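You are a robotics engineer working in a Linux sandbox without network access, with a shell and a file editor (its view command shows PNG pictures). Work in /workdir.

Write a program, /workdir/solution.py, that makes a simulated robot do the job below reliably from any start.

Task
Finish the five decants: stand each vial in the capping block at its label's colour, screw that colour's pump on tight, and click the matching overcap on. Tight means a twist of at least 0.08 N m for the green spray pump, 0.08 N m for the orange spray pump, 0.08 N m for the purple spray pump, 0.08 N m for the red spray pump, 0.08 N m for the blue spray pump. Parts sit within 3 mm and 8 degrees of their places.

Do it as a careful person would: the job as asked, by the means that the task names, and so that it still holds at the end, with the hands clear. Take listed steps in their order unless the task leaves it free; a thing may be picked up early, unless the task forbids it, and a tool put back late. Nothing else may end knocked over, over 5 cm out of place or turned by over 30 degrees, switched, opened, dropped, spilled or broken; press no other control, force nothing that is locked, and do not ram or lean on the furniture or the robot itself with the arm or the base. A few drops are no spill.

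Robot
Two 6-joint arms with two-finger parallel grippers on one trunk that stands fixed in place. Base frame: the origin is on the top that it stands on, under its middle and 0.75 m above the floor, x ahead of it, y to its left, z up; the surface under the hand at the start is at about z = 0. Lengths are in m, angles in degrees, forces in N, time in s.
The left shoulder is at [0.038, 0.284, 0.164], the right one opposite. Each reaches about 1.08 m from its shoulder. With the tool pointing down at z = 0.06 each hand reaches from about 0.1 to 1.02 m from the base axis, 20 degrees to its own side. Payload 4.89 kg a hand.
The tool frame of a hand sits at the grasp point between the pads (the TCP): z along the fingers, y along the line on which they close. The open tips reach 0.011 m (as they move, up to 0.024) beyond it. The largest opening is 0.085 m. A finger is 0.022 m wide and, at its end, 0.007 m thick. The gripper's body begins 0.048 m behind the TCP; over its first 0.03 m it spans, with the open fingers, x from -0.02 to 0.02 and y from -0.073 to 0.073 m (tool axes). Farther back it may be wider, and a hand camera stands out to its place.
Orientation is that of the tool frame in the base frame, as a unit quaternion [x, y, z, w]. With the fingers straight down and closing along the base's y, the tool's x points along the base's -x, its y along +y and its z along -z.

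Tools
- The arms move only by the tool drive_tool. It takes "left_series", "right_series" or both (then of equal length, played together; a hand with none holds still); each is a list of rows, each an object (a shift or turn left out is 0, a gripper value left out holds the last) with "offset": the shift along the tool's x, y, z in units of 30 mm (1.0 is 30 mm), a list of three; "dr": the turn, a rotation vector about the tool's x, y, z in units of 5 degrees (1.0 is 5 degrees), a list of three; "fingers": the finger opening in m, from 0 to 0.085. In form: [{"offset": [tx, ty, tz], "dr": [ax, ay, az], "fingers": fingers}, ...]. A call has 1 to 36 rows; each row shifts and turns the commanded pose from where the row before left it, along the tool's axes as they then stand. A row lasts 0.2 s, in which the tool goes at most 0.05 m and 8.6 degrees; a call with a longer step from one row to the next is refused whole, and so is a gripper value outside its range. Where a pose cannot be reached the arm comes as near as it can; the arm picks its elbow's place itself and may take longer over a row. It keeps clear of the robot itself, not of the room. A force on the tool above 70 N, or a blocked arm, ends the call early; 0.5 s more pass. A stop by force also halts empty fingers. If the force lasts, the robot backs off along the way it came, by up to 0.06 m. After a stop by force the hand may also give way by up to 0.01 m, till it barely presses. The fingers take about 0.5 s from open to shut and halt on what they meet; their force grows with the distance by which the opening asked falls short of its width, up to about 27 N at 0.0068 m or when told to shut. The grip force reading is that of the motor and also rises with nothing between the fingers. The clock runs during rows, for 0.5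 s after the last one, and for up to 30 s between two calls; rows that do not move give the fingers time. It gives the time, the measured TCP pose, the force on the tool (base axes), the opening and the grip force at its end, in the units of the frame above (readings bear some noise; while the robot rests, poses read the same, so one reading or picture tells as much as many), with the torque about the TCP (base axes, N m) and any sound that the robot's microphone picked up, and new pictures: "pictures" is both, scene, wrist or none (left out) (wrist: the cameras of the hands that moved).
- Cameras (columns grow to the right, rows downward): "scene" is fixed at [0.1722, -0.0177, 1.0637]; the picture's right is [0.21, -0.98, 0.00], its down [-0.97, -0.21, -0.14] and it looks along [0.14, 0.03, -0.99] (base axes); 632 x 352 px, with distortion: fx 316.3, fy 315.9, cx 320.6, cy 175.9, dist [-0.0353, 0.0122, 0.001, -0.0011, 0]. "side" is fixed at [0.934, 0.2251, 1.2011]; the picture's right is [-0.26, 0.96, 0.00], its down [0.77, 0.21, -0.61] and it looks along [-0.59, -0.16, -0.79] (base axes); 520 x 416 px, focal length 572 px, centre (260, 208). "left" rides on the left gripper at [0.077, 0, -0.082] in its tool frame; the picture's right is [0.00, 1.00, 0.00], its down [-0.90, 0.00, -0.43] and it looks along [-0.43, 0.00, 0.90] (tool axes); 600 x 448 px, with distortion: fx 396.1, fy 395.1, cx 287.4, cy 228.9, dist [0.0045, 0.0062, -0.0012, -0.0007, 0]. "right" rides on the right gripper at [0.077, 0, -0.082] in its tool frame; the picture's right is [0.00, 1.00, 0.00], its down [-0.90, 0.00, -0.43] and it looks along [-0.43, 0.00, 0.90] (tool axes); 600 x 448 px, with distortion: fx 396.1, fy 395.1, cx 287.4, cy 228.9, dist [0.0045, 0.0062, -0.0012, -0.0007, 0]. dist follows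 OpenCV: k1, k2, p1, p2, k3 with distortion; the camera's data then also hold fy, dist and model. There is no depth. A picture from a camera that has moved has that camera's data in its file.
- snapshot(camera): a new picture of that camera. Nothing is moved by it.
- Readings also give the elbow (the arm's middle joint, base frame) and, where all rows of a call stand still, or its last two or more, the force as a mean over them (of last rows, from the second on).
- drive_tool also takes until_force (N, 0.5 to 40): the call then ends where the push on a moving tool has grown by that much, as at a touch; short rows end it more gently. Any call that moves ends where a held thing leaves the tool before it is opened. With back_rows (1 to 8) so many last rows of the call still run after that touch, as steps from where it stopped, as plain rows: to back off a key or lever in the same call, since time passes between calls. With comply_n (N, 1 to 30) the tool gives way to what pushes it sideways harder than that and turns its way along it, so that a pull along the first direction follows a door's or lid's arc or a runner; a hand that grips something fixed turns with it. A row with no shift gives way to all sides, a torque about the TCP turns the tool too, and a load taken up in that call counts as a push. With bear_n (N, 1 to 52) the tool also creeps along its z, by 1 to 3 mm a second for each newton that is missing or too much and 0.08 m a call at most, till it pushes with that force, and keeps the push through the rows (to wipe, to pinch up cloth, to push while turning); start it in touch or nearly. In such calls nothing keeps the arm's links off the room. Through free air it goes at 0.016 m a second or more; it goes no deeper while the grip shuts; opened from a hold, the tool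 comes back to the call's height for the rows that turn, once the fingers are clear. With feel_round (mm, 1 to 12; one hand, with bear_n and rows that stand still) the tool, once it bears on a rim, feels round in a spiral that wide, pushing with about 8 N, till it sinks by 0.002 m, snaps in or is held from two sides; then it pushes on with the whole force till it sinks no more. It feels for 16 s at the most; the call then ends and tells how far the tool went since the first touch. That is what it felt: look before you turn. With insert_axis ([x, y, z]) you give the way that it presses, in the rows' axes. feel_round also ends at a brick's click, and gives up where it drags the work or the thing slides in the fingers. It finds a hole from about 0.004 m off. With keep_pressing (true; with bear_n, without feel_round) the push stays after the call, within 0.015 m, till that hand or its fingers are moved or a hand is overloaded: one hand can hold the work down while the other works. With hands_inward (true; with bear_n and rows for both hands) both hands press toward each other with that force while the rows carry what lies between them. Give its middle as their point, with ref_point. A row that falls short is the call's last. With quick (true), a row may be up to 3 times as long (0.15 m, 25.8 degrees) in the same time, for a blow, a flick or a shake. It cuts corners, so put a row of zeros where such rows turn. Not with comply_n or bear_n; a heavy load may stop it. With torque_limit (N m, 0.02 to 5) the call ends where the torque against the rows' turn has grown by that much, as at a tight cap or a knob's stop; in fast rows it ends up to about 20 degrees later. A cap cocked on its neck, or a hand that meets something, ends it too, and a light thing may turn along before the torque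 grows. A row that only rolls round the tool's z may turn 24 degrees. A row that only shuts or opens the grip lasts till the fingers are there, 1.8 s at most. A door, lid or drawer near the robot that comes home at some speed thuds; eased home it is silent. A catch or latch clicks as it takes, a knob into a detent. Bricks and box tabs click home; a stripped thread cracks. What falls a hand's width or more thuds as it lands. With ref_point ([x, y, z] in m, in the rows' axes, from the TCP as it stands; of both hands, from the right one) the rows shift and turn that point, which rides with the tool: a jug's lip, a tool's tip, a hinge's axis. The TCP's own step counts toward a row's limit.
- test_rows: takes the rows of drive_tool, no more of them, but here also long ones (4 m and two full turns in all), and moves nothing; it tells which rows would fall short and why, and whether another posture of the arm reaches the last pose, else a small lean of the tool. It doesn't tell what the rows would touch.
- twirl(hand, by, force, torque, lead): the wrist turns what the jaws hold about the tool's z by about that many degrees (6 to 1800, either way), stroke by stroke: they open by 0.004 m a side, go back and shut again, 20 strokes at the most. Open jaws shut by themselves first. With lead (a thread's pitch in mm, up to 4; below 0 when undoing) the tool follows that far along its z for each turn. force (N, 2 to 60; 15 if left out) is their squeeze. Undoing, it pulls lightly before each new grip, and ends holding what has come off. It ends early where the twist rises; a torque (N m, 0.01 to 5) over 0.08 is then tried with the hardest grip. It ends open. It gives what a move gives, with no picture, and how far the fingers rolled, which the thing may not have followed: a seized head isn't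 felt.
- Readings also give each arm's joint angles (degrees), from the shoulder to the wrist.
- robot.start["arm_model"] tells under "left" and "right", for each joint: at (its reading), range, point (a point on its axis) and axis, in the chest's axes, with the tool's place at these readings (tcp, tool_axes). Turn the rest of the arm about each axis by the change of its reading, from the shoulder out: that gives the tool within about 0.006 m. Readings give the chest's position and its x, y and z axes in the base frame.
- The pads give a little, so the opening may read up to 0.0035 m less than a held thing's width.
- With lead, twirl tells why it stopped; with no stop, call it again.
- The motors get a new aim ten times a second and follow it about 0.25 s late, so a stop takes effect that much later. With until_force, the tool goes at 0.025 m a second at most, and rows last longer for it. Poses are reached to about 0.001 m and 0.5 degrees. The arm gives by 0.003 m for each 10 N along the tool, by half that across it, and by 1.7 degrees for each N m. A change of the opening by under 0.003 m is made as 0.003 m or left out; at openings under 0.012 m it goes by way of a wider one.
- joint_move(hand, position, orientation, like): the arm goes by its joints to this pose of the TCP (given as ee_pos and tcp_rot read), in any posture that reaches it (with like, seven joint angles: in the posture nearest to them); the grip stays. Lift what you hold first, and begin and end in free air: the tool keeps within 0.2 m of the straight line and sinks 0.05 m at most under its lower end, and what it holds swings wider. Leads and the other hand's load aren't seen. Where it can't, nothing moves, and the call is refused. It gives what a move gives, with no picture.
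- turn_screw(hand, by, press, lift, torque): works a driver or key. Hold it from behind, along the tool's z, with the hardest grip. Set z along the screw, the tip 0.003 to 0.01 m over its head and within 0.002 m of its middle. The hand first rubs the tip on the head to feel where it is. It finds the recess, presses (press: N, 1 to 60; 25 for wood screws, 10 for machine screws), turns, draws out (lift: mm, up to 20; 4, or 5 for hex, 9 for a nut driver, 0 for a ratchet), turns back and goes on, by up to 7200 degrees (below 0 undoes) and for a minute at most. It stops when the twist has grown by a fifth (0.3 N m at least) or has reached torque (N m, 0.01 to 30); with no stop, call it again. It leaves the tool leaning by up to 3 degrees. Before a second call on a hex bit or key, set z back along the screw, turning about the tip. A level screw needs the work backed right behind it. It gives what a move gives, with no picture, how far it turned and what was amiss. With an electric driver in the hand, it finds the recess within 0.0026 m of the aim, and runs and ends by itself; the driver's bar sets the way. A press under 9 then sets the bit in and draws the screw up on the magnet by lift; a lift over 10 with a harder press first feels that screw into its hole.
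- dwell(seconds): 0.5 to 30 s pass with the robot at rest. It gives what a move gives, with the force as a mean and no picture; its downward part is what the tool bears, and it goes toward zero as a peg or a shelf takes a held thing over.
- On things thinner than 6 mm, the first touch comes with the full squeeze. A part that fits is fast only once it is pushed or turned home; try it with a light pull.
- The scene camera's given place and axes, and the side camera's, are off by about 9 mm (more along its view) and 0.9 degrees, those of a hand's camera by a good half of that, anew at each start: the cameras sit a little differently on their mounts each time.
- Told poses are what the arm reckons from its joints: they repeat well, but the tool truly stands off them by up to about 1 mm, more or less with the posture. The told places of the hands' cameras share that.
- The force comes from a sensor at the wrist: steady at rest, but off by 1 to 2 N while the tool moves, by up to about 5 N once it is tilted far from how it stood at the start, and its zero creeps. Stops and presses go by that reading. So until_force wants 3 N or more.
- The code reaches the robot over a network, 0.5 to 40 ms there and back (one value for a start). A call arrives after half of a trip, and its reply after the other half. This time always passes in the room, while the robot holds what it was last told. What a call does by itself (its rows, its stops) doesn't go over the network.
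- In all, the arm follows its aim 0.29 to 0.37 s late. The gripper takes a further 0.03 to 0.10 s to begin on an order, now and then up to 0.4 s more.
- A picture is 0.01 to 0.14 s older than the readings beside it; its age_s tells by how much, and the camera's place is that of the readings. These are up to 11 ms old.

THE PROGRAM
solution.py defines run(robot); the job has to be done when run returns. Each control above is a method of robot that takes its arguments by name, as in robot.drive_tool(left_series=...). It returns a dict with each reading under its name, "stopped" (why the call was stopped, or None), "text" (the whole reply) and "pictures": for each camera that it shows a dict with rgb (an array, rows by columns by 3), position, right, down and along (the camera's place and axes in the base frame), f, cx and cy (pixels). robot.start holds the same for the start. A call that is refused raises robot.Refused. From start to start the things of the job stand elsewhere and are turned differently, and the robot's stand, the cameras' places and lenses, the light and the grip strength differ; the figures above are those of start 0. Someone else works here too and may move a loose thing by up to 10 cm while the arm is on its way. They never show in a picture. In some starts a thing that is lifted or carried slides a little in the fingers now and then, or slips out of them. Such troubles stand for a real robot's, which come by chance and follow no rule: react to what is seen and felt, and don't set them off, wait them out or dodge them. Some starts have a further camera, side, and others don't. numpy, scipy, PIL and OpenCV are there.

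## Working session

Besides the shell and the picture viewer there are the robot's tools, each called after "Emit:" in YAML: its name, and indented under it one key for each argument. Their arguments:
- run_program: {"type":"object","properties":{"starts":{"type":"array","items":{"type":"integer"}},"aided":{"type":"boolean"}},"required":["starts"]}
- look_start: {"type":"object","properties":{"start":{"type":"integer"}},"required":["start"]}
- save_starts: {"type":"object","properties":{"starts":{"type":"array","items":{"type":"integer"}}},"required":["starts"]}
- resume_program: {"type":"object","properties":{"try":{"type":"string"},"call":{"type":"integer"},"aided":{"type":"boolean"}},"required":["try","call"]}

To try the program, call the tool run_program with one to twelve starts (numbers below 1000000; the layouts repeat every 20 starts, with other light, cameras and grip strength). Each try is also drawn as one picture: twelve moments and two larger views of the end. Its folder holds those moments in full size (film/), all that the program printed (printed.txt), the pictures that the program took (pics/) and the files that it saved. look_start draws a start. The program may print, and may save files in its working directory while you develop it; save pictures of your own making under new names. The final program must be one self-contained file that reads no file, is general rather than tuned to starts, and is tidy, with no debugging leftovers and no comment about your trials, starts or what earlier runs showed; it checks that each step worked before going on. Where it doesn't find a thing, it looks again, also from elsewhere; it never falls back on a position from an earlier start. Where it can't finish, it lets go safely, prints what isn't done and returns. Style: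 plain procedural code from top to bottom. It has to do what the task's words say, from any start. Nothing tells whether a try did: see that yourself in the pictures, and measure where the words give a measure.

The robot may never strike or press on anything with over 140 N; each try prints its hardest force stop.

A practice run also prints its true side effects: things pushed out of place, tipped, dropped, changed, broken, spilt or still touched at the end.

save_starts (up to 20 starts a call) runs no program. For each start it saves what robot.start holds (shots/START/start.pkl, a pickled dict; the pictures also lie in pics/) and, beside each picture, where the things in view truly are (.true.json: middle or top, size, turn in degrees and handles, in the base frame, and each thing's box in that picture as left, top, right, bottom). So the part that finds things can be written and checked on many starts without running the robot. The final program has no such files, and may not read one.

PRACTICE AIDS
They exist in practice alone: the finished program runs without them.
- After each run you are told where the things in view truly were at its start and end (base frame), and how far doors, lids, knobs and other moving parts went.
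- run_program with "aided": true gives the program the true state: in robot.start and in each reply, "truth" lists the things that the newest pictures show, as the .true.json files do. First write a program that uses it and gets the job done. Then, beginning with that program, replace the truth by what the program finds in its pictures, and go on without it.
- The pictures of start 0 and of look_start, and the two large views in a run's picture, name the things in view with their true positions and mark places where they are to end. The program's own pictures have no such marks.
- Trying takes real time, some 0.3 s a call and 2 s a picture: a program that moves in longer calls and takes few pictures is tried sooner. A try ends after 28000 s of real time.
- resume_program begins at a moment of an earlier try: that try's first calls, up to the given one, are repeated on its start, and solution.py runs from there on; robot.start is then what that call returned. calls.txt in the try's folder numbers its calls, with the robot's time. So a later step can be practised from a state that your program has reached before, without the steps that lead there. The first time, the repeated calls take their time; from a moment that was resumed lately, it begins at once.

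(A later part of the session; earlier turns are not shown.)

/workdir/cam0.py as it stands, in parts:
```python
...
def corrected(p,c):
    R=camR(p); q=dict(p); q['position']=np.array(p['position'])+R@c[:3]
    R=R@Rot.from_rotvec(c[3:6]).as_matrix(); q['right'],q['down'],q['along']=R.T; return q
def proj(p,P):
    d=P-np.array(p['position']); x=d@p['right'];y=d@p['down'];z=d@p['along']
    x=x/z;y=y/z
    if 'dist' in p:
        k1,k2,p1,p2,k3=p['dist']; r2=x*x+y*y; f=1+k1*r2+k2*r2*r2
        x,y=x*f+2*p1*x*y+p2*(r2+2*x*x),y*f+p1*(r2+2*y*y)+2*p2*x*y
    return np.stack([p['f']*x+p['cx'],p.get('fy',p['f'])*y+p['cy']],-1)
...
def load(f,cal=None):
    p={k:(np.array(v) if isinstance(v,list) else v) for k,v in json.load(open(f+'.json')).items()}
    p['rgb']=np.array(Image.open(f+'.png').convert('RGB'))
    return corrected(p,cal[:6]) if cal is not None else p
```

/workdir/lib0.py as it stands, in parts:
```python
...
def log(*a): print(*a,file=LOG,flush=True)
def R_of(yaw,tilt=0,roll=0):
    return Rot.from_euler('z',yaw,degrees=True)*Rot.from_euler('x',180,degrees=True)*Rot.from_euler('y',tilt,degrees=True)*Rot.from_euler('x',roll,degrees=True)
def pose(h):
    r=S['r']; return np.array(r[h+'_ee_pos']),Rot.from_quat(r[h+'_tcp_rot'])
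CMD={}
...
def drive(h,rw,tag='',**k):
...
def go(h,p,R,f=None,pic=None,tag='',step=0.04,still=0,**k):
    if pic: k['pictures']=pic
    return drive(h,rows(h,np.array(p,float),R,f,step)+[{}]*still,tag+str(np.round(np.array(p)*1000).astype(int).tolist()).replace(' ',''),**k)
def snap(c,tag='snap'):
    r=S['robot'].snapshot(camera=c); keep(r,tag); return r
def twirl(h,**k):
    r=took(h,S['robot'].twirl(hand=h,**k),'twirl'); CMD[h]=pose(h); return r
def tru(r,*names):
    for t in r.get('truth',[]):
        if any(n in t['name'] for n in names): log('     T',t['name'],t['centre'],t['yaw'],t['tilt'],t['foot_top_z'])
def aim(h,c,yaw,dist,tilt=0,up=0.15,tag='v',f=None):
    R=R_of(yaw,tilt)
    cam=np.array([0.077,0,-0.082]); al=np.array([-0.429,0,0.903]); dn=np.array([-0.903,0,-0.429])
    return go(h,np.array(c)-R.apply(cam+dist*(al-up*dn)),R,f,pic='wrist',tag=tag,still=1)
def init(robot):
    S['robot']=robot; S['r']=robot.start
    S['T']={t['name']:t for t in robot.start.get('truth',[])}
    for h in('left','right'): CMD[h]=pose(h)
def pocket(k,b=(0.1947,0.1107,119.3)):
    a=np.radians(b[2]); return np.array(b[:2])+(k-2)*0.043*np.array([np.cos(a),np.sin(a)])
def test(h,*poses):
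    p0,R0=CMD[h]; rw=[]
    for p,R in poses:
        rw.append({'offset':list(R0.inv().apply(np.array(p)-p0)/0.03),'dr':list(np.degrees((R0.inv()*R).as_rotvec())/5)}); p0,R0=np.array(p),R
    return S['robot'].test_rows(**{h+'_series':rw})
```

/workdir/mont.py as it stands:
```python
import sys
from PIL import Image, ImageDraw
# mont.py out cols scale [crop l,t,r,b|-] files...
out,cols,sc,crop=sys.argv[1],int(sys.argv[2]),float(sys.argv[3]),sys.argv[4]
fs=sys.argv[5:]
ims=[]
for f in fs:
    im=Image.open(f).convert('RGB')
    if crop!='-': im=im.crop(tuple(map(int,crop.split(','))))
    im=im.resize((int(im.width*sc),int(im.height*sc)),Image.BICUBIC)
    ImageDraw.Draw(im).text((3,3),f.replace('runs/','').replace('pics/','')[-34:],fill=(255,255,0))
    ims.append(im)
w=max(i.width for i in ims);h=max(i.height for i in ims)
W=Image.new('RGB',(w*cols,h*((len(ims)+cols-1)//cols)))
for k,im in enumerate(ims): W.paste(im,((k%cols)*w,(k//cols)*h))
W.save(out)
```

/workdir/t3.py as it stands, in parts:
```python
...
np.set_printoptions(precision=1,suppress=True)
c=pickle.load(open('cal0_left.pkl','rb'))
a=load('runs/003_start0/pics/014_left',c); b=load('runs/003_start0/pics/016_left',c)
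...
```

```bash
cd /workdir; cat runs/005_start0/log.txt | cut -c1-600
```

```text
#1 1.3 [550,250,420] l p=[550.2, 250.3, 419.5] yaw=180.0 z=[0.0, -0.1] F=[0.2, 0.9, 0.0] T=[-0.13, 0.02, 0.02] w=0.0853 g=0.1  
#2 4.3 [280,0,250] r p=[279.3, -0.0, 250.0] yaw=-89.9 z=[0.2, -0.2] F=[-0.3, -1.3, 0.2] T=[0.21, -0.05, -0.01] w=0.0853 g=0.0  
right yaw 270 lean -15 y=.25...5
0.35 . . . . . . .
0.3 . . . . . . .
0.25 . . . . . . .
{'stopped': None, 'text': 'right hand would fall short: row 2 (row 2: the arm would meet the other arm; short by 0.081 m and 0.0 degrees; another posture of the arm reaches the last pose)', 'right hand would fall short': 'row 2 (row 2: the arm would meet the other arm; short by 0.081 m and 0.0 degrees; another posture of the arm reaches the last pose)', 'pictures': {}}
{'stopped': None, 'text': 'right hand would fall short: row 1, 2 (row 1: the arm would meet the other arm; short by 0.025 m and 1.0 degrees; no clear posture reaches the last pose from here; it does with the tool turned by [-11.0, 10.0, 3.0] degrees about the base axes)', 'right hand would fall short': 'row 1, 2 (row 1: the arm would meet the other arm; short by 0.025 m and 1.0 degrees; no clear posture reaches the last pose from here; it does with the tool turned by [-11.0, 10.0, 3.0] degrees about the base axes)', 'pictures': {}}
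{'stopped': None, 'text': 'right hand would fall short: row 1, 2 (row 1: the arm would meet the other arm; short by 0.037 m and 1.0 degrees; no clear posture reaches the last pose from here)', 'right hand would fall short': 'row 1, 2 (row 1: the arm would meet the other arm; short by 0.037 m and 1.0 degrees; no clear posture reaches the last pose from here)', 'pictures': {}}
{'stopped': None, 'text': 'right hand would fall short: row 1, 2 (row 1: the arm would meet the other arm; short by 0.062 m and 3.0 degrees; no clear posture reaches the last pose from here)', 'right hand would fall short': 'row 1, 2 (row 1: the arm would meet the other arm; short by 0.062 m and 3.0 degrees; no clear posture reaches the last pose from here)', 'pictures': {}}
0.2 O O . O O O O
0.16 O O O O O O O
right yaw 270 lean -25 y=.25...5
0.35 . . . . . . .
0.3 . . . . . . .
0.25 . . . . . . .
0.2 . O O O O O O
0.16 O O O O O O O
right yaw 240 lean -20 y=.25...5
0.35 . . . . . . .
0.3 . . . . . . .
0.25 . . . . . . .
0.2 O O O O O O O
0.16 O O O O O O O
right yaw 300 lean -20 y=.25...5
0.35 . . . . . . O
0.3 . . . . . . .
0.25 . . . . . . .
0.2 . . . . O O .
0.16 O O O O O O O
block 0.11 0 0 . . . . . . . . O
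block 0.11 0 -20 B . . . . . . . x
block 0.125 0 0 . . . . . . . . O
block 0.125 0 -20 B . . . . . . . x
block 0.14 0 0 . . . . . . . . O
block 0.14 0 -20 . . . . . . . . x
block 0.11 0.05 0 . . . . . . . . O
block 0.11 0.05 -20 . B . . . . . . O
block 0.125 0.05 0 . . . . . . . . O
block 0.125 0.05 -20 . B . . . . . . O
block 0.11 0.1 0 . . . . . . . . O
block 0.11 0.1 -20 B . . . . . . . O
block 0.13 0.25 0 O O O O O O O O O
block 0.13 0.25 -20 O O O O O O O O O
block 0.12 -0.03 0 . . . . . . . . O
block 0.12 -0.03 -20 B . . . . . . . x
```

```bash
cd /workdir; cat lib0.py - > solution.py <<'E'
def run(robot):
    init(robot); L,Rr='left','right'
    k=pocket(0)
    go(L,[0.3,0.1,0.2],R_of(360,-15))
    go(L,[0.3,0.1,0.2],R_of(90,-15))
    aim(L,[*k,0.055],100,0.13,-35,tag='vialside')
    aim(L,[0.289,-0.039,0.05],100,0.14,-38,tag='pumpside')
    go(L,[0.25,0.05,0.2],R_of(130,-15))
    aim(L,[0.26,-0.06,0.05],140,0.15,-38,tag='capside')
    go(L,[0.3,0.1,0.3],R_of(180))
    go(Rr,[0.28,-0.25,0.2],R_of(200))
    go(L,[0.42,-0.05,0.68],R_of(180),pic='scene')
    go(Rr,[0.28,0.0,0.2],R_of(270))
    snap('side')
    def code(r):
        t=r['text']
        if 'every row is in reach' in t: return '.'
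        return 'B' if 'body' in t else 'O' if 'other arm' in t else 'x'
    for yaw,lean in [(270,-15),(250,-20),(0,-20),(-20,-20),(0,0)]:
        log('right yaw',yaw,'lean',lean,'y=.2...5')
        for x in (0.25,0.22,0.19,0.16,0.13):
            R=R_of(yaw,lean)
            log(x,' '.join(code(test(Rr,([x,y,0.14],R),([x,y,0.057],R))) for y in (0.2,0.25,0.3,0.35,0.4,0.44,0.48)))
E
```

```text
(no output)
```

Emit:
resume_program:
  try: "004_start0"
  call: 16
  aided: true

```text
start 0: the program ran to its end; ended at 49 s after 186 calls; force stops 0; side effects: none; picture: runs/006_start0/film.png
truly, at the start (base frame, m): capping block middle [0.195, 0.111, 0.016], turned 119.0 degrees; citrus decant vial middle [0.28, 0.434, 0.034], turned -89.0 degrees; amber decant vial middle [0.233, 0.352, 0.034], turned -89.0 degrees; violet decant vial middle [0.281, 0.326, 0.034], turned -89.0 degrees; cedar decant vial middle [0.281, 0.38, 0.034], turned -89.0 degrees; marine decant vial middle [0.232, 0.406, 0.034], turned -89.0 degrees; green spray pump middle [0.285, -0.113, 0.036], turned -94.0 degrees; green overcap middle [0.233, -0.147, 0.034], turned -94.0 degrees; orange spray pump middle [0.28, -0.187, 0.036], turned -94.0 degrees; orange overcap middle [0.24, -0.036, 0.034], turned -94.0 degrees; purple spray pump middle [0.289, -0.039, 0.036], turned -94.0 degrees; purple overcap middle [0.23, -0.184, 0.034], turned -94.0 degrees; red spray pump middle [0.282, -0.15, 0.036], turned -94.0 degrees; red overcap middle [0.237, -0.073, 0.034], turned -94.0 degrees; blue spray pump middle [0.287, -0.076, 0.036], turned -94.0 degrees; blue overcap middle [0.235, -0.11, 0.034], turned -94.0 degrees
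truly, at the end (base frame, m): capping block middle [0.195, 0.111, 0.016], turned 119.0 degrees; citrus decant vial middle [0.237, 0.035, 0.04], turned -60.0 degrees; amber decant vial middle [0.233, 0.352, 0.034], turned -89.0 degrees; violet decant vial middle [0.281, 0.326, 0.034], turned -89.0 degrees; cedar decant vial middle [0.281, 0.38, 0.034], turned -89.0 degrees; marine decant vial middle [0.232, 0.406, 0.034], turned -89.0 degrees; green spray pump middle [0.285, -0.113, 0.036], turned -94.0 degrees; green overcap middle [0.233, -0.147, 0.034], turned -94.0 degrees; orange spray pump middle [0.28, -0.187, 0.036], turned -94.0 degrees; orange overcap middle [0.24, -0.036, 0.034], turned -94.0 degrees; purple spray pump middle [0.289, -0.039, 0.036], turned -94.0 degrees; purple overcap middle [0.23, -0.184, 0.034], turned -94.0 degrees; red spray pump middle [0.282, -0.15, 0.036], turned -94.0 degrees; red overcap middle [0.237, -0.073, 0.034], turned -94.0 degrees; blue spray pump middle [0.287, -0.076, 0.036], turned -94.0 degrees; blue overcap middle [0.235, -0.11, 0.034], turned -94.0 degrees
```

```bash
cd /workdir; D=$(ls -d runs/* | tail -1); echo $D; cat $D/log.txt | cut -c1-300; ls $D/pics; python3 mont.py v/a.png 3 1.1 - $(ls $D/pics/*.png | tail -n 5)
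```

```text
runs/006_start0
#1 28.9 [300,100,200] l p=[251.4, 46.6, 143.6] yaw=-49.5 z=[-9.6, 11.0] F=[0.2, 0.2, 0.9] T=[-0.05, -0.01, 0.01] w=0.0364 g=0.1  ['left hand out of reach, approached as far as the arm can: row 2 (row 2: joint 6 at its end (1 is at the shoulder); short by 0.006 m and 4.0 degrees)']
#2 29.7 [300,100,200] l p=[252.0, 47.8, 143.7] yaw=-49.2 z=[-10.1, 11.0] F=[0.3, -0.6, 1.5] T=[0.02, -0.01, -0.01] w=0.0364 g=0.1  ['left hand out of reach, approached as far as the arm can: row 1 (row 1: joint 6 at its end (1 is at the shoulder); short by 0.003 m and 7.0 degrees)']
#3 30.5 vialside[238,29,113] l p=[253.0, 49.2, 143.4] yaw=-48.9 z=[-10.6, 10.3] F=[0.1, 1.1, 0.8] T=[-0.17, -0.02, 0.04] w=0.0364 g=0.1  ['left hand out of reach, approached as far as the arm can: row 1 (row 1: joint 6 at its end (1 is at the shoulder); short by 0.003 m and 7.0 degrees)']
#4 31.3 pumpside[288,-34,114] l p=[254.2, 49.3, 143.6] yaw=-48.4 z=[-11.2, 10.1] F=[0.5, 0.4, 0.4] T=[-0.09, 0.02, 0.03] w=0.0364 g=0.0  ['left hand out of reach, approached as far as the arm can: row 1 (row 1: joint 6 at its end (1 is at the shoulder); short by 0.005 m and 7.0 degrees)']
#5 32.1 [250,50,200] l p=[255.2, 49.7, 143.5] yaw=-48.0 z=[-11.3, 10.0] F=[0.6, 0.7, 1.6] T=[-0.14, 0.02, 0.06] w=0.0364 g=0.0  ['left hand out of reach, approached as far as the arm can: row 1 (row 1: joint 6 at its end (1 is at the shoulder); short by 0.002 m and 7.0 degrees)']
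#6 37.3 capside[250,-52,120] l p=[250.0, -51.5, 120.7] yaw=140.0 z=[26.9, -23.0] F=[-2.2, 0.6, 1.4] T=[0.04, -0.13, 0.09] w=0.0364 g=0.1  
#7 39.5 [300,100,300] l p=[300.0, 100.2, 300.3] yaw=179.9 z=[0.1, -0.1] F=[0.4, 0.2, 0.2] T=[-0.03, 0.06, 0.0] w=0.0364 g=0.1  
#8 41.9 [280,-250,200] r p=[280.3, -250.4, 200.1] yaw=-160.2 z=[0.0, -0.1] F=[-1.2, -0.5, -0.3] T=[0.08, -0.17, 0.01] w=0.0853 g=0.0  
#9 44.7 [420,-50,680] l p=[397.8, -22.7, 611.3] yaw=179.8 z=[0.3, -0.1] F=[0.1, 1.4, -0.5] T=[-0.19, 0.02, -0.02] w=0.0364 g=0.1  ['left hand out of reach, approached as far as the arm can: row 10 (row 10: joint 3 at its end (1 is at the shoulder); short by 0.038 m and 0.0 degrees)']
#10 47.1 [280,0,200] r p=[279.3, 0.1, 199.9] yaw=-90.0 z=[-0.3, -0.2] F=[-0.3, -1.3, -0.3] T=[0.2, -0.05, 0.0] w=0.0853 g=0.1  
right yaw 270 lean -15 y=.2...5
0.25 . . . . . O O
0.22 . . O O O O O
0.19 . O O O O O O
0.16 O O O O O O O
0.13 O O O O O O O
right yaw 250 lean -20 y=.2...5
0.25 . . . . O O O
0.22 . . O O O O O
0.19 O O O O O O O
0.16 O O O O O O O
0.13 O O O O O O O
right yaw 0 lean -20 y=.2...5
0.25 . . . . . x x
0.22 . . . . . . x
0.19 . . . . . . x
0.16 . . . B B O O
0.13 . . O O O O O
right yaw -20 lean -20 y=.2...5
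0.25 . . . . . . x
0.22 . . . . . . .
0.19 . . . . . . B
0.16 . . . . B O O
0.13 . . O O O O O
right yaw 0 lean 0 y=.2...5
0.25 . . . O O O O
0.22 O O O O O O O
0.19 O O O O O O O
0.16 O O O O O O O
0.13 O O O O O O O
021_left.json
021_left.png
024_left.json
024_left.png
026_left.json
026_left.png
028_left.json
028_left.png
032_scene.json
032_scene.png
034_side.json
034_side.png
```

View /workdir/v/a.png

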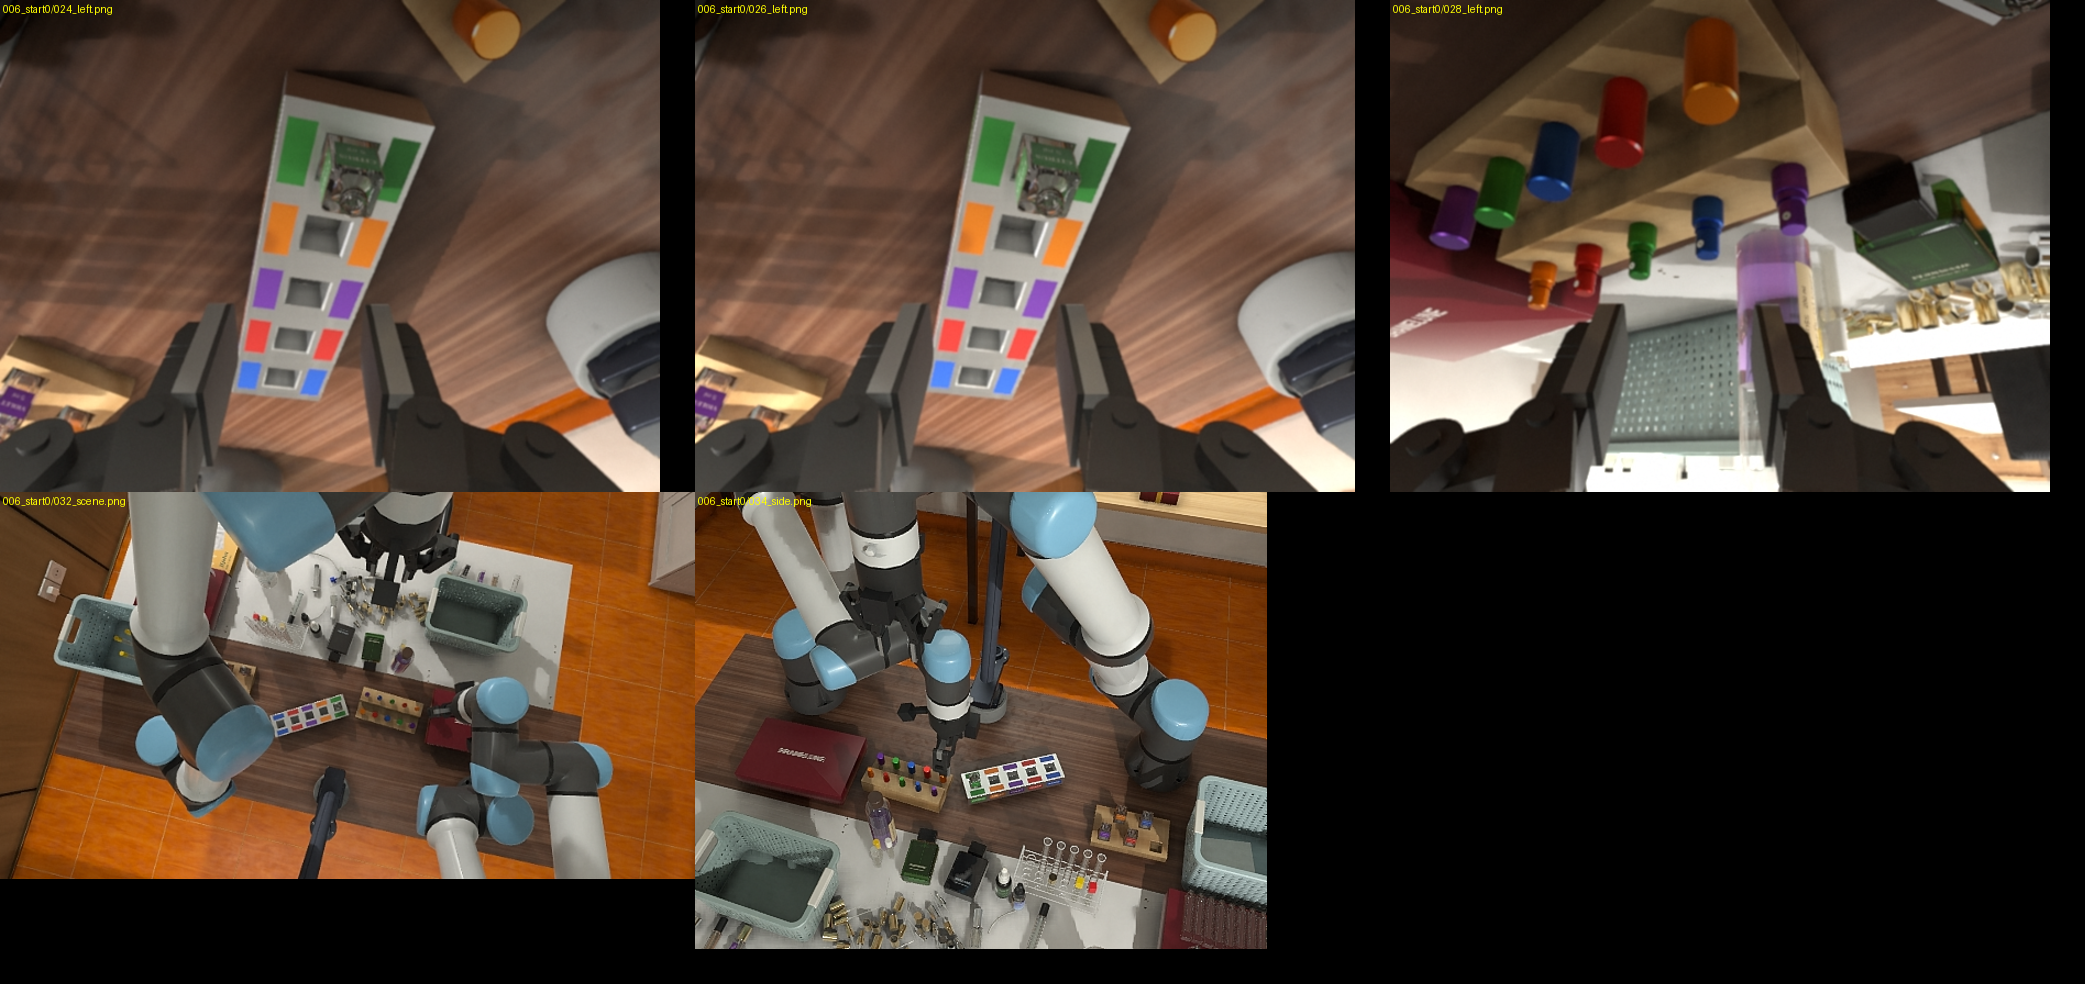

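```bash
cd /workdir; cat > t4.py <<'E'
from cam0 import *
np.set_printoptions(precision=1,suppress=True)
c=pickle.load(open('cal0_left.pkl','rb'))
p=load('runs/006_start0/pics/028_left',c)
# side-on rectification on the vertical plane through the axis, facing the camera
def side(p,xy,z0,z1,w=0.014,res=0.00008):
    d=np.array(xy)-p['position'][:2]; d/=np.linalg.norm(d); t=np.array([d[1],-d[0]])
    U,Z=np.meshgrid(np.arange(-w,w,res),np.arange(z1,z0,-res))
    P=np.stack([xy[0]+U*t[0],xy[1]+U*t[1],Z],-1); uv=proj(p,P).astype('f4')
    im=cv2.remap(p['rgb'],uv[...,0],uv[...,1],cv2.INTER_CUBIC); im=(255*(im/255)**0.6).astype('u1')
    for z in np.arange(z0,z1,0.005):
        y=int((z1-z)/res)-1; im[y,::6]=(0,255,255); cv2.putText(im,f'{z*1e3:.0f}',(0,y),0,0.4,(255,255,0))
    for u in np.arange(-0.01,0.011,0.005): im[::6,int((u+w)/res)]=(0,255,255)
    el=np.degrees(np.arctan2(p['position'][2]-(z0+z1)/2,np.linalg.norm(np.array(xy)-p['position'][:2]))); print('elev',el)
    return im
if __name__=='__main__':
    ims=[side(p,xy,0.01,0.075) for xy in [(0.289,-0.039),(0.287,-0.076),(0.24,-0.036),(0.235,-0.11)]]
    q=load('runs/004_start0/pics/009_left',c)
    ims.append(side(q,(0.232,0.406),0.01,0.075,w=0.02))
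    Image.fromarray(np.hstack(ims)).save('v/a.png')
E
python3 t4.py
```

```text
elev 35.28475608381836
elev 31.864264356620858
elev 45.9665150241283
elev 32.87358607094454
elev 45.636076897513135
```

View /workdir/v/a.png

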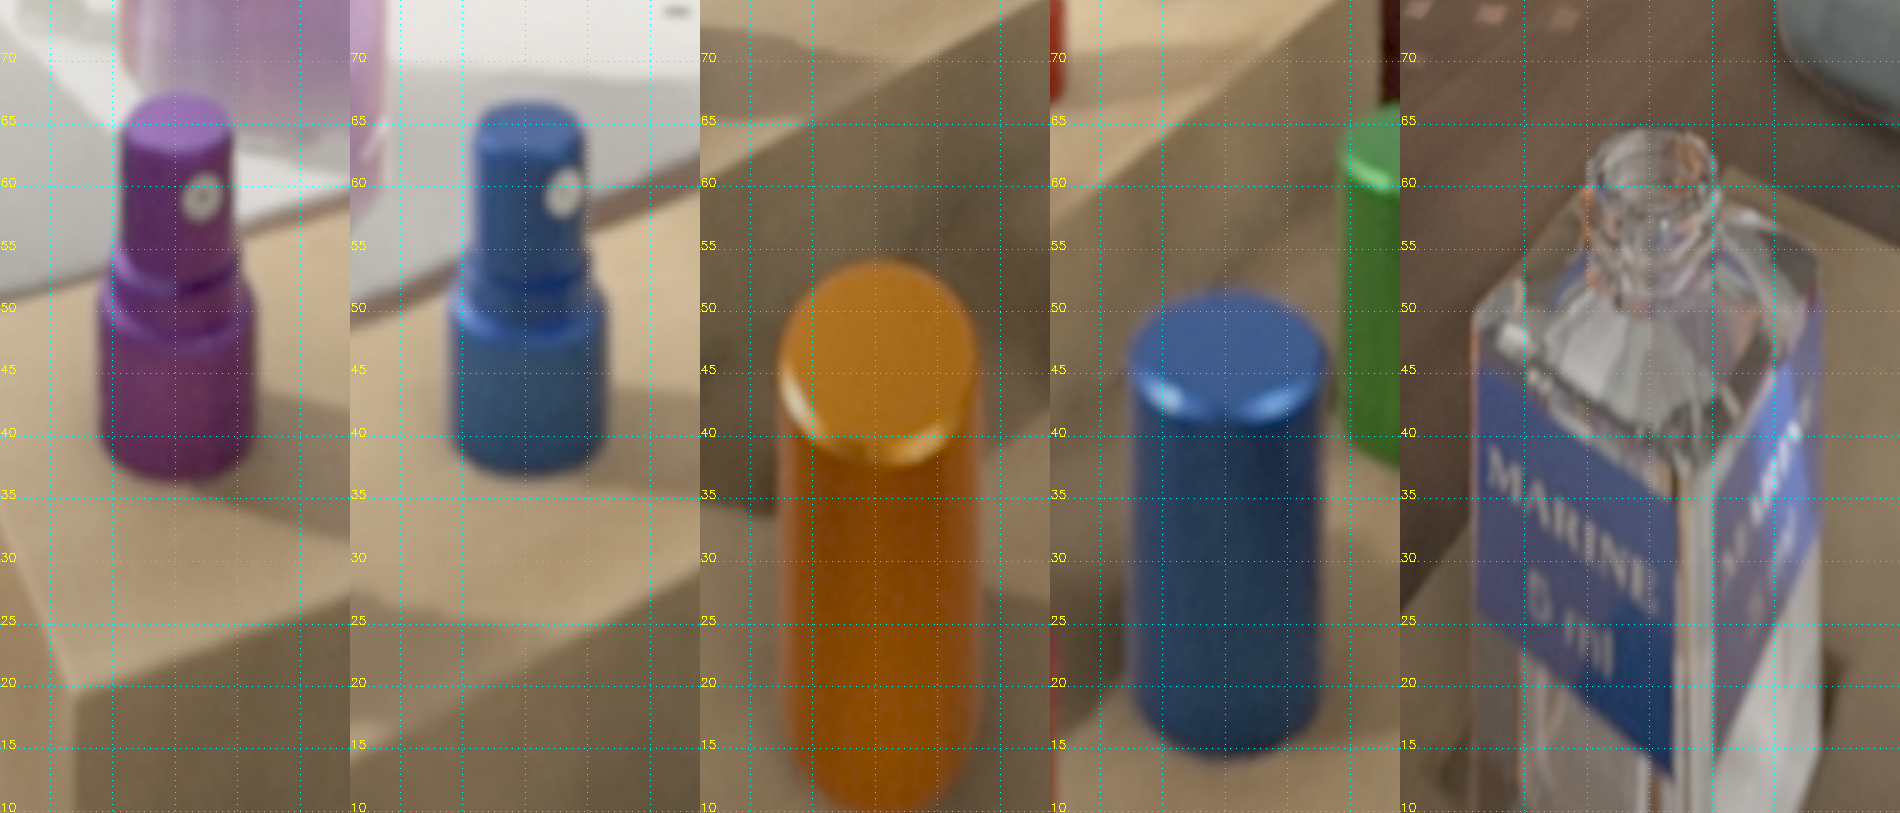

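```bash
cd /workdir; cat lib0.py - > solution.py <<'E'
def run(robot):
    init(robot); L,Rr='left','right'
    k=pocket(0)
    go(L,[0.28,0.2,0.22],R_of(200))
    aim(L,[*k,0.075],100,0.24,-45,up=0.25,tag='obs')
    p=np.array([0.285,-0.113]); R=R_of(180)
    go(Rr,[*p,0.2],R,f=0.028)
    go(Rr,[*p,0.10],R,pic='wrist',still=1)
    go(Rr,[*p,0.0665],R,step=0.02,still=1,pic='wrist')
    r=drive(Rr,[{'fingers':0.0}],'shut',pictures='wrist'); tru(r,'green sp')
    r=go(Rr,[*p,0.135],R,step=0.02,pic='wrist',still=1); tru(r,'green sp')
    r=go(Rr,[*k,0.135],R,pic='wrist',still=1); tru(r,'green sp'); snap('left')
    r=go(Rr,[*k,0.105],R,pic='wrist',step=0.005,until_force=3); tru(r,'green sp'); snap('left')
    r=go(Rr,[*k,0.08],R,pic='wrist',step=0.002,until_force=3); tru(r,'green sp','citrus'); snap('left')
    for i in range(8):
        r=drive(Rr,[{'dr':[0,0,4]}]*2,'turn',bear_n=4,torque_limit=0.1)
    tru(snap('left'),'green sp','citrus')
E
```

```text
(no output)
```

Emit:
resume_program:
  try: "004_start0"
  call: 16
  aided: true

```text
start 0: the program ran to its end; ended at 56 s after 22 calls; force stops 0; side effects: fresh citrus pump is still touched; picture: runs/007_start0/film.png
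truly, at the start (base frame, m): capping block middle [0.195, 0.111, 0.016], turned 119.0 degrees; citrus decant vial middle [0.28, 0.434, 0.034], turned -89.0 degrees; amber decant vial middle [0.233, 0.352, 0.034], turned -89.0 degrees; violet decant vial middle [0.281, 0.326, 0.034], turned -89.0 degrees; cedar decant vial middle [0.281, 0.38, 0.034], turned -89.0 degrees; marine decant vial middle [0.232, 0.406, 0.034], turned -89.0 degrees; green spray pump middle [0.285, -0.113, 0.036], turned -94.0 degrees; green overcap middle [0.233, -0.147, 0.034], turned -94.0 degrees; orange spray pump middle [0.28, -0.187, 0.036], turned -94.0 degrees; orange overcap middle [0.24, -0.036, 0.034], turned -94.0 degrees; purple spray pump middle [0.289, -0.039, 0.036], turned -94.0 degrees; purple overcap middle [0.23, -0.184, 0.034], turned -94.0 degrees; red spray pump middle [0.282, -0.15, 0.036], turned -94.0 degrees; red overcap middle [0.237, -0.073, 0.034], turned -94.0 degrees; blue spray pump middle [0.287, -0.076, 0.036], turned -94.0 degrees; blue overcap middle [0.235, -0.11, 0.034], turned -94.0 degrees
truly, at the end (base frame, m): capping block middle [0.195, 0.111, 0.016], turned 119.0 degrees; citrus decant vial middle [0.237, 0.036, 0.04], turned -59.0 degrees; amber decant vial middle [0.233, 0.352, 0.034], turned -89.0 degrees; violet decant vial middle [0.281, 0.326, 0.034], turned -89.0 degrees; cedar decant vial middle [0.281, 0.38, 0.034], turned -89.0 degrees; marine decant vial middle [0.232, 0.406, 0.034], turned -89.0 degrees; green spray pump middle [0.237, 0.035, 0.058], turned -153.0 degrees; green overcap middle [0.233, -0.147, 0.034], turned -94.0 degrees; orange spray pump middle [0.28, -0.187, 0.036], turned -94.0 degrees; orange overcap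 middle [0.24, -0.036, 0.034], turned -94.0 degrees; purple spray pump middle [0.289, -0.039, 0.036], turned -94.0 degrees; purple overcap middle [0.23, -0.184, 0.034], turned -94.0 degrees; red spray pump middle [0.282, -0.15, 0.036], turned -94.0 degrees; red overcap middle [0.237, -0.073, 0.034], turned -94.0 degrees; blue spray pump middle [0.287, -0.076, 0.036], turned -94.0 degrees; blue overcap middle [0.235, -0.11, 0.034], turned -94.0 degrees
```

```bash
cd /workdir; D=$(ls -d runs/* | tail -1); echo $D; cat $D/log.txt | cut -c1-300; python3 mont.py v/a.png 4 1.1 100,60,500,400 $(ls $D/pics/*.png | tail -n 12)
```

```text
runs/007_start0
#1 31.0 [280,200,220] l p=[280.2, 199.6, 220.4] yaw=-160.4 z=[0.1, -0.1] F=[0.3, -0.4, 0.1] T=[0.05, 0.03, 0.01] w=0.0364 g=0.1  
#2 34.6 obs[221,128,208] l p=[220.8, 127.3, 209.1] yaw=99.8 z=[7.0, -39.8] F=[-0.8, 1.4, 2.6] T=[0.15, -0.01, 0.05] w=0.0364 g=0.1  
#3 37.7 [285,-113,200] r p=[285.2, -112.8, 200.9] yaw=179.9 z=[-0.2, -0.2] F=[-1.7, -0.9, -0.1] T=[0.12, -0.23, 0.01] w=0.0284 g=0.0  
#4 39.1 [285,-113,100] r p=[284.5, -112.7, 99.8] yaw=-180.0 z=[-0.1, 0.2] F=[-0.5, -0.3, 0.0] T=[0.06, -0.07, 0.01] w=0.0284 g=0.1  
#5 40.3 [285,-113,66] r p=[285.3, -113.0, 66.8] yaw=-180.0 z=[-0.1, 0.2] F=[-0.3, -1.0, 0.1] T=[0.16, -0.04, 0.01] w=0.0284 g=0.0  
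#6 41.5 shut r p=[285.2, -113.0, 66.8] yaw=-180.0 z=[-0.1, 0.2] F=[-0.2, -0.9, 0.2] T=[0.13, -0.03, 0.01] w=0.0132 g=27.0  
     T green spray pump [0.285, -0.113, 0.037] -94.0 0 [0.008, 0.065]
#7 43.1 [285,-113,135] r p=[284.9, -113.4, 134.9] yaw=-180.0 z=[0.2, -0.2] F=[-0.9, -0.9, -0.3] T=[0.13, -0.14, -0.01] w=0.0132 g=26.6  
     T green spray pump [0.285, -0.114, 0.105] -94.0 0 [0.076, 0.133]
#8 44.7 [237,36,135] r p=[237.0, 35.6, 134.7] yaw=-180.0 z=[0.2, -0.1] F=[-0.7, -1.4, 0.4] T=[0.2, -0.11, 0.01] w=0.0132 g=27.3  
     T green spray pump [0.237, 0.035, 0.105] -94.0 0 [0.076, 0.133]
#10 46.6 [237,36,105] r p=[236.8, 35.9, 105.0] yaw=-180.0 z=[0.2, -0.2] F=[-1.1, -1.2, 0.1] T=[0.18, -0.15, 0.0] w=0.0132 g=27.2  
     T green spray pump [0.237, 0.036, 0.075] -94.0 0 [0.047, 0.103]
#12 49.3 [237,36,80] r p=[237.2, 35.8, 88.5] yaw=-180.0 z=[0.2, -0.1] F=[-0.2, -1.2, 0.3] T=[0.18, -0.02, 0.01] w=0.0132 g=27.1 stopped in row 11 (right hand): the force on the tool changed by as much as was asked; the commanded pose now lies on the row's line, as far along as the tool got 
     T citrus decant vial [0.237, 0.036, 0.04] -60.0 0 [0.012, 0.067]
     T green spray pump [0.237, 0.036, 0.058] -94.0 0 [0.03, 0.087]
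#14 50.4 turn r p=[237.4, 35.9, 88.2] yaw=140.1 z=[0.0, -0.3] F=[-0.9, -1.3, 3.6] T=[0.13, -0.11, 0.02] w=0.0132 g=27.7  
#15 51.4 turn r p=[237.5, 35.5, 88.0] yaw=125.6 z=[0.1, -0.3] F=[-0.9, -0.6, 0.9] T=[0.16, -0.09, -0.01] w=0.0132 g=27.0 stopped in row 2 (right hand): the torque grew by the amount asked; the commanded pose is now the measured one 
#16 52.1 turn r p=[237.4, 35.3, 88.0] yaw=124.7 z=[0.5, -0.1] F=[-0.5, -2.2, 0.7] T=[0.2, -0.05, -0.01] w=0.0132 g=27.1 stopped in row 2 (right hand): the torque grew by the amount asked; the commanded pose is now the measured one 
#17 52.9 turn r p=[237.2, 35.3, 88.0] yaw=125.0 z=[0.6, -0.1] F=[-2.3, -1.4, -0.2] T=[0.14, -0.19, 0.09] w=0.0132 g=27.0 stopped in row 2 (right hand): the torque grew by the amount asked; the commanded pose is now the measured one 
#18 53.7 turn r p=[236.8, 35.0, 88.1] yaw=123.5 z=[1.1, 0.1] F=[-1.3, -0.6, 0.7] T=[0.09, -0.12, -0.01] w=0.0132 g=26.8 stopped in row 2 (right hand): the torque grew by the amount asked; the commanded pose is now the measured one 
#19 54.4 turn r p=[236.5, 34.8, 88.1] yaw=123.5 z=[1.3, 0.2] F=[-1.1, -0.3, 0.7] T=[0.11, -0.08, 0.0] w=0.0132 g=27.1 stopped in row 2 (right hand): the torque grew by the amount asked; the commanded pose is now the measured one 
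#20 55.2 turn r p=[236.6, 34.6, 88.1] yaw=122.7 z=[1.1, 0.4] F=[0.0, -0.2, 1.3] T=[0.05, -0.14, -0.01] w=0.0132 g=26.9 stopped in row 2 (right hand): the torque grew by the amount asked; the commanded pose is now the measured one 
#21 56.0 turn r p=[236.2, 34.5, 88.2] yaw=122.4 z=[1.5, 0.6] F=[-1.1, -1.4, 1.2] T=[0.21, -0.14, 0.1] w=0.0132 g=26.8 stopped in row 2 (right hand): the torque grew by the amount asked; the commanded pose is now the measured one 
     T citrus decant vial [0.237, 0.036, 0.04] -59.0 1 [0.012, 0.068]
     T green spray pump [0.237, 0.035, 0.058] -153.0 1 [0.03, 0.086]
```

View /workdir/v/a.png

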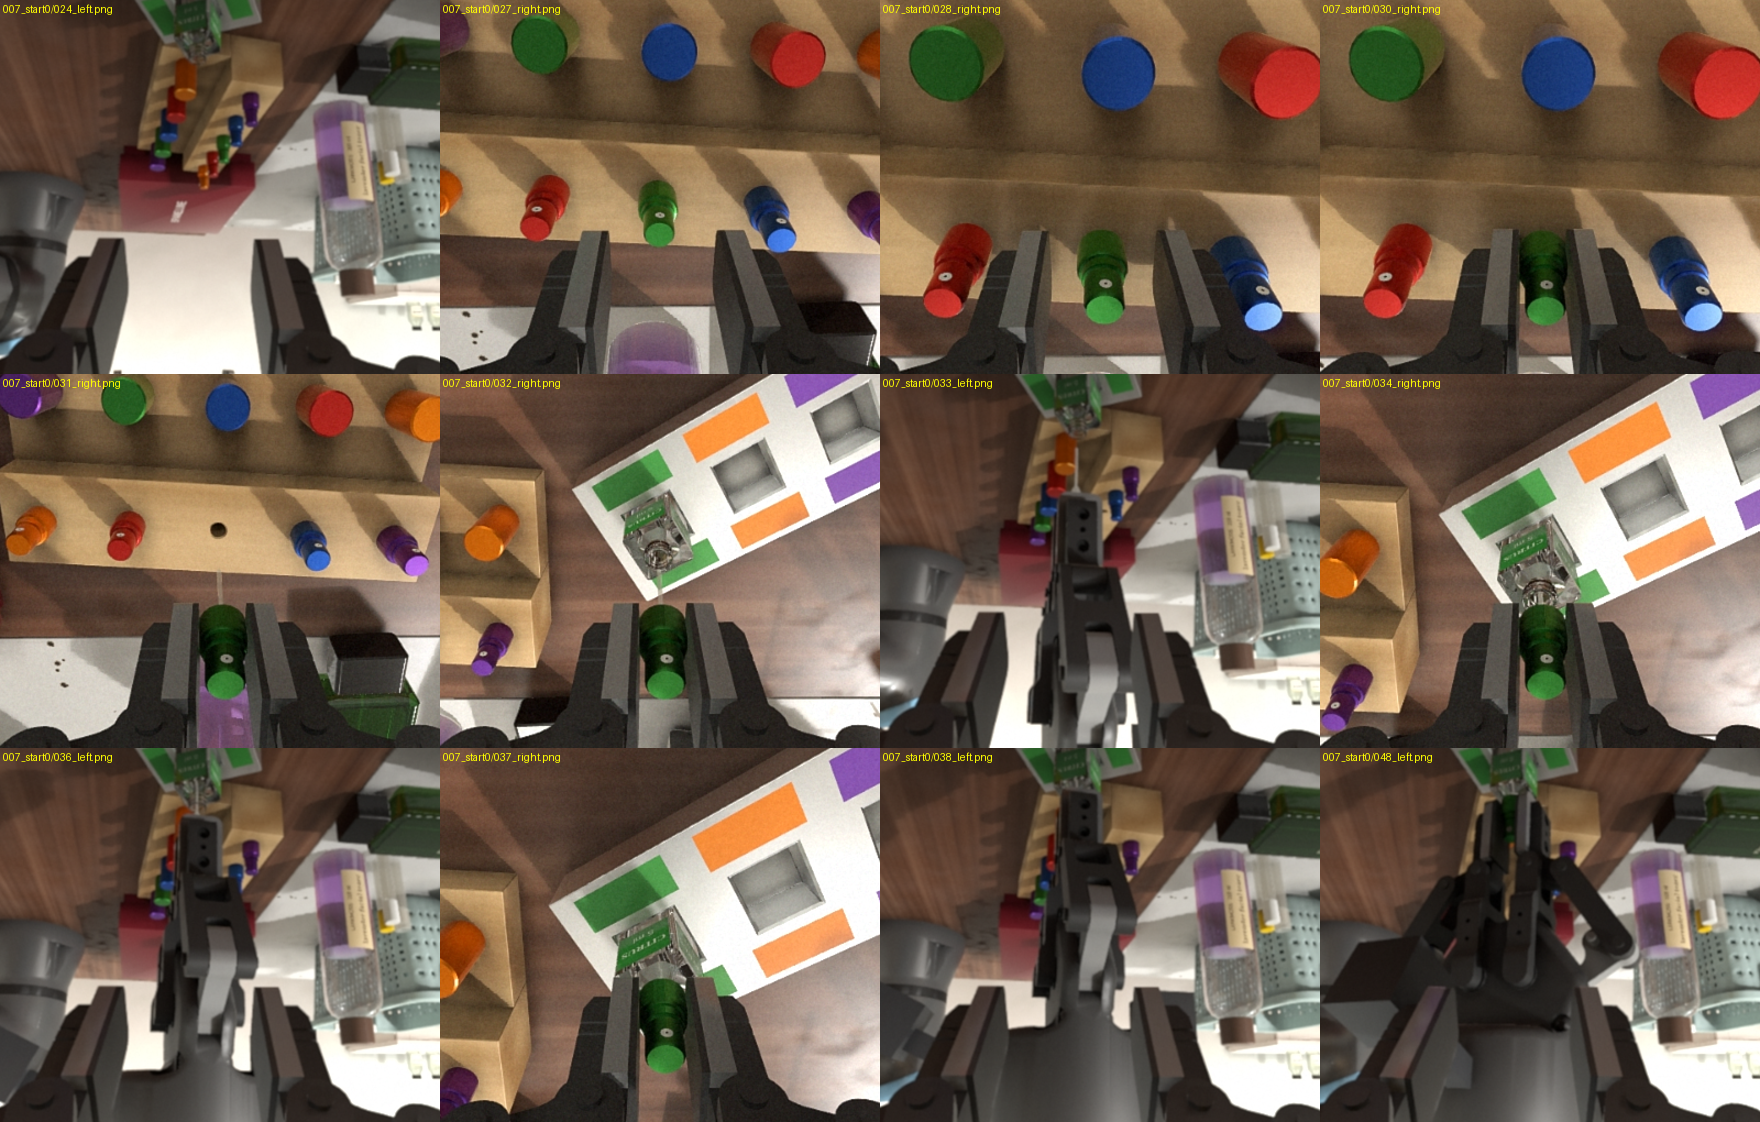

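```bash
cd /workdir; sed -n '26,31p' runs/007_start0/calls.txt; cat lib0.py - > solution.py <<'E'
def run(robot):
    init(robot); L,Rr='left','right'
    k=pocket(0)
    go(L,[0.35,0.3,0.3],R_of(150))
    for i in range(3):
        r=drive(Rr,[{'dr':[0,0,4]}]*2,'turn',bear_n=4,torque_limit=0.1)
    for i in range(3):
        r=twirl(Rr,by=360,force=15,torque=0.1,lead=1.5)
        tru(snap('right'),'green sp','citrus')
E
```

```text
26 46.6 s drive_tool
27 46.6 s snapshot
28 49.3 s drive_tool
29 49.4 s snapshot
30 50.4 s drive_tool
31 51.4 s drive_tool
```

Emit:
resume_program:
  try: "007_start0"
  call: 29
  aided: true

```text
start 0: the program ran to its end; ended at 111 s after 10 calls; force stops 0; side effects: none; picture: runs/008_start0/film.png
truly, at the start (base frame, m): capping block middle [0.195, 0.111, 0.016], turned 119.0 degrees; citrus decant vial middle [0.28, 0.434, 0.034], turned -89.0 degrees; amber decant vial middle [0.233, 0.352, 0.034], turned -89.0 degrees; violet decant vial middle [0.281, 0.326, 0.034], turned -89.0 degrees; cedar decant vial middle [0.281, 0.38, 0.034], turned -89.0 degrees; marine decant vial middle [0.232, 0.406, 0.034], turned -89.0 degrees; green spray pump middle [0.285, -0.113, 0.036], turned -94.0 degrees; green overcap middle [0.233, -0.147, 0.034], turned -94.0 degrees; orange spray pump middle [0.28, -0.187, 0.036], turned -94.0 degrees; orange overcap middle [0.24, -0.036, 0.034], turned -94.0 degrees; purple spray pump middle [0.289, -0.039, 0.036], turned -94.0 degrees; purple overcap middle [0.23, -0.184, 0.034], turned -94.0 degrees; red spray pump middle [0.282, -0.15, 0.036], turned -94.0 degrees; red overcap middle [0.237, -0.073, 0.034], turned -94.0 degrees; blue spray pump middle [0.287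, -0.076, 0.036], turned -94.0 degrees; blue overcap middle [0.235, -0.11, 0.034], turned -94.0 degrees
truly, at the end (base frame, m): capping block middle [0.195, 0.111, 0.016], turned 119.0 degrees; citrus decant vial middle [0.237, 0.036, 0.04], turned -60.0 degrees; amber decant vial middle [0.233, 0.352, 0.034], turned -89.0 degrees; violet decant vial middle [0.281, 0.326, 0.034], turned -89.0 degrees; cedar decant vial middle [0.281, 0.38, 0.034], turned -89.0 degrees; marine decant vial middle [0.232, 0.406, 0.034], turned -89.0 degrees; green spray pump middle [0.237, 0.036, 0.056], turned -94.0 degrees; green overcap middle [0.233, -0.147, 0.034], turned -94.0 degrees; orange spray pump middle [0.28, -0.187, 0.036], turned -94.0 degrees; orange overcap middle [0.24, -0.036, 0.034], turned -94.0 degrees; purple spray pump middle [0.289, -0.039, 0.036], turned -94.0 degrees; purple overcap middle [0.23, -0.184, 0.034], turned -94.0 degrees; red spray pump middle [0.282, -0.15, 0.036], turned -94.0 degrees; red overcap middle [0.237, -0.073, 0.034], turned -94.0 degrees; blue spray pump middle [0.287, -0.076, 0.036], turned -94.0 degrees; blue overcap middle [0.235, -0.11, 0.034], turned -94.0 degrees
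```

```bash
cd /workdir; D=$(ls -d runs/* | tail -1); echo $D; cat $D/log.txt | cut -c1-500; python3 mont.py v/a.png 4 1.1 100,60,500,400 $(ls $D/pics/*.png | tail -n 3)
```

```text
runs/008_start0
#1 51.8 [350,300,300] l p=[349.7, 299.9, 299.7] yaw=150.0 z=[0.3, -0.1] F=[-0.3, 0.0, 0.9] T=[-0.02, -0.04, 0.0] w=0.0364 g=0.1  
#2 52.8 turn r p=[237.2, 35.8, 88.0] yaw=139.8 z=[0.2, -0.2] F=[0.7, -1.9, 5.8] T=[0.11, -0.1, 0.04] w=0.0132 g=27.2  
#3 53.8 turn r p=[237.3, 35.6, 87.8] yaw=99.9 z=[0.0, -0.2] F=[-0.9, -1.4, 3.3] T=[0.06, -0.09, 0.02] w=0.0132 g=26.9  
#4 54.8 turn r p=[237.0, 35.7, 87.5] yaw=60.0 z=[-0.0, -0.2] F=[-1.0, -1.7, 3.9] T=[0.12, -0.1, 0.03] w=0.0132 g=26.5  
#5 87.5 twirl r p=[237.1, 36.1, 85.9] yaw=-146.6 z=[0.2, -0.2] F=[-1.3, -0.6, 0.5] T=[0.1, -0.18, 0.02] w=0.0211 g=0.1 the twist at the wrist rose to the torque asked for ['fingers rolled: 242.0', 'strokes: 4']
     T citrus decant vial [0.237, 0.036, 0.04] -61.0 0 [0.012, 0.067]
     T green spray pump [0.237, 0.036, 0.056] -95.0 0 [0.027, 0.084]
#7 99.6 twirl r p=[237.2, 36.1, 85.9] yaw=-173.2 z=[0.2, -0.2] F=[0.2, -0.6, 0.4] T=[0.11, 0.03, 0.01] w=0.0211 g=0.1 the twist at the wrist rose to the torque asked for ['fingers rolled: 14.0', 'strokes: 2']
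     T citrus decant vial [0.237, 0.036, 0.04] -63.0 0 [0.012, 0.067]
     T green spray pump [0.237, 0.036, 0.056] -97.0 0 [0.027, 0.084]
#9 111.2 twirl r p=[237.3, 36.0, 85.9] yaw=177.0 z=[0.2, -0.2] F=[-0.6, -0.5, 0.8] T=[0.09, -0.07, 0.0] w=0.0204 g=0.1 the twist at the wrist rose to the torque asked for ['fingers rolled: 7.0', 'strokes: 2']
     T citrus decant vial [0.237, 0.036, 0.04] -60.0 0 [0.012, 0.067]
     T green spray pump [0.237, 0.036, 0.056] -94.0 0 [0.027, 0.084]
```

```bash
cd /workdir; tail -4 runs/008_start0/calls.txt; cat lib0.py - > solution.py <<'E'
def run(robot):
    init(robot); L,Rr='left','right'
    k=pocket(0); R=R_of(176)
    go(Rr,[*k,0.14],pose(Rr)[1],f=0.028)
    go(Rr,[*k,0.14],R,pic='wrist',still=1)
    p=np.array([0.233,-0.147])
    go(Rr,[*p,0.14],R,pic='wrist',still=1)
    go(Rr,[*p,0.054],R,step=0.02,still=1,pic='wrist')
    r=drive(Rr,[{'fingers':0.0}],'shut',pictures='wrist'); tru(r,'green ov')
    r=go(Rr,[*p,0.135],R,step=0.02,pic='wrist',still=1); tru(r,'green ov')
    r=go(Rr,[*k,0.135],R,pic='wrist',still=1); tru(r,'green ov')
    r=go(Rr,[*k,0.08],R,pic='wrist',step=0.003,until_force=3); tru(r,'green')
    for i in range(10):
        p,_=CMD[Rr]
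        r=go(Rr,p-[0,0,0.001],R,still=1)
        if r['right_ft_force'][2]>28: break
    tru(snap('right'),'green','citrus')
    p,_=pose(Rr)
    drive(Rr,[{'fingers':0.028}],'open')
    r=go(Rr,[*k,0.14],R,pic='wrist'); tru(r,'green','citrus')
    aim(Rr,[*k,0.06],209,0.15,-35,tag='side')
E
```

```text
36 99.6 s twirl
37 99.6 s snapshot
38 111.2 s twirl
39 111.3 s snapshot
```

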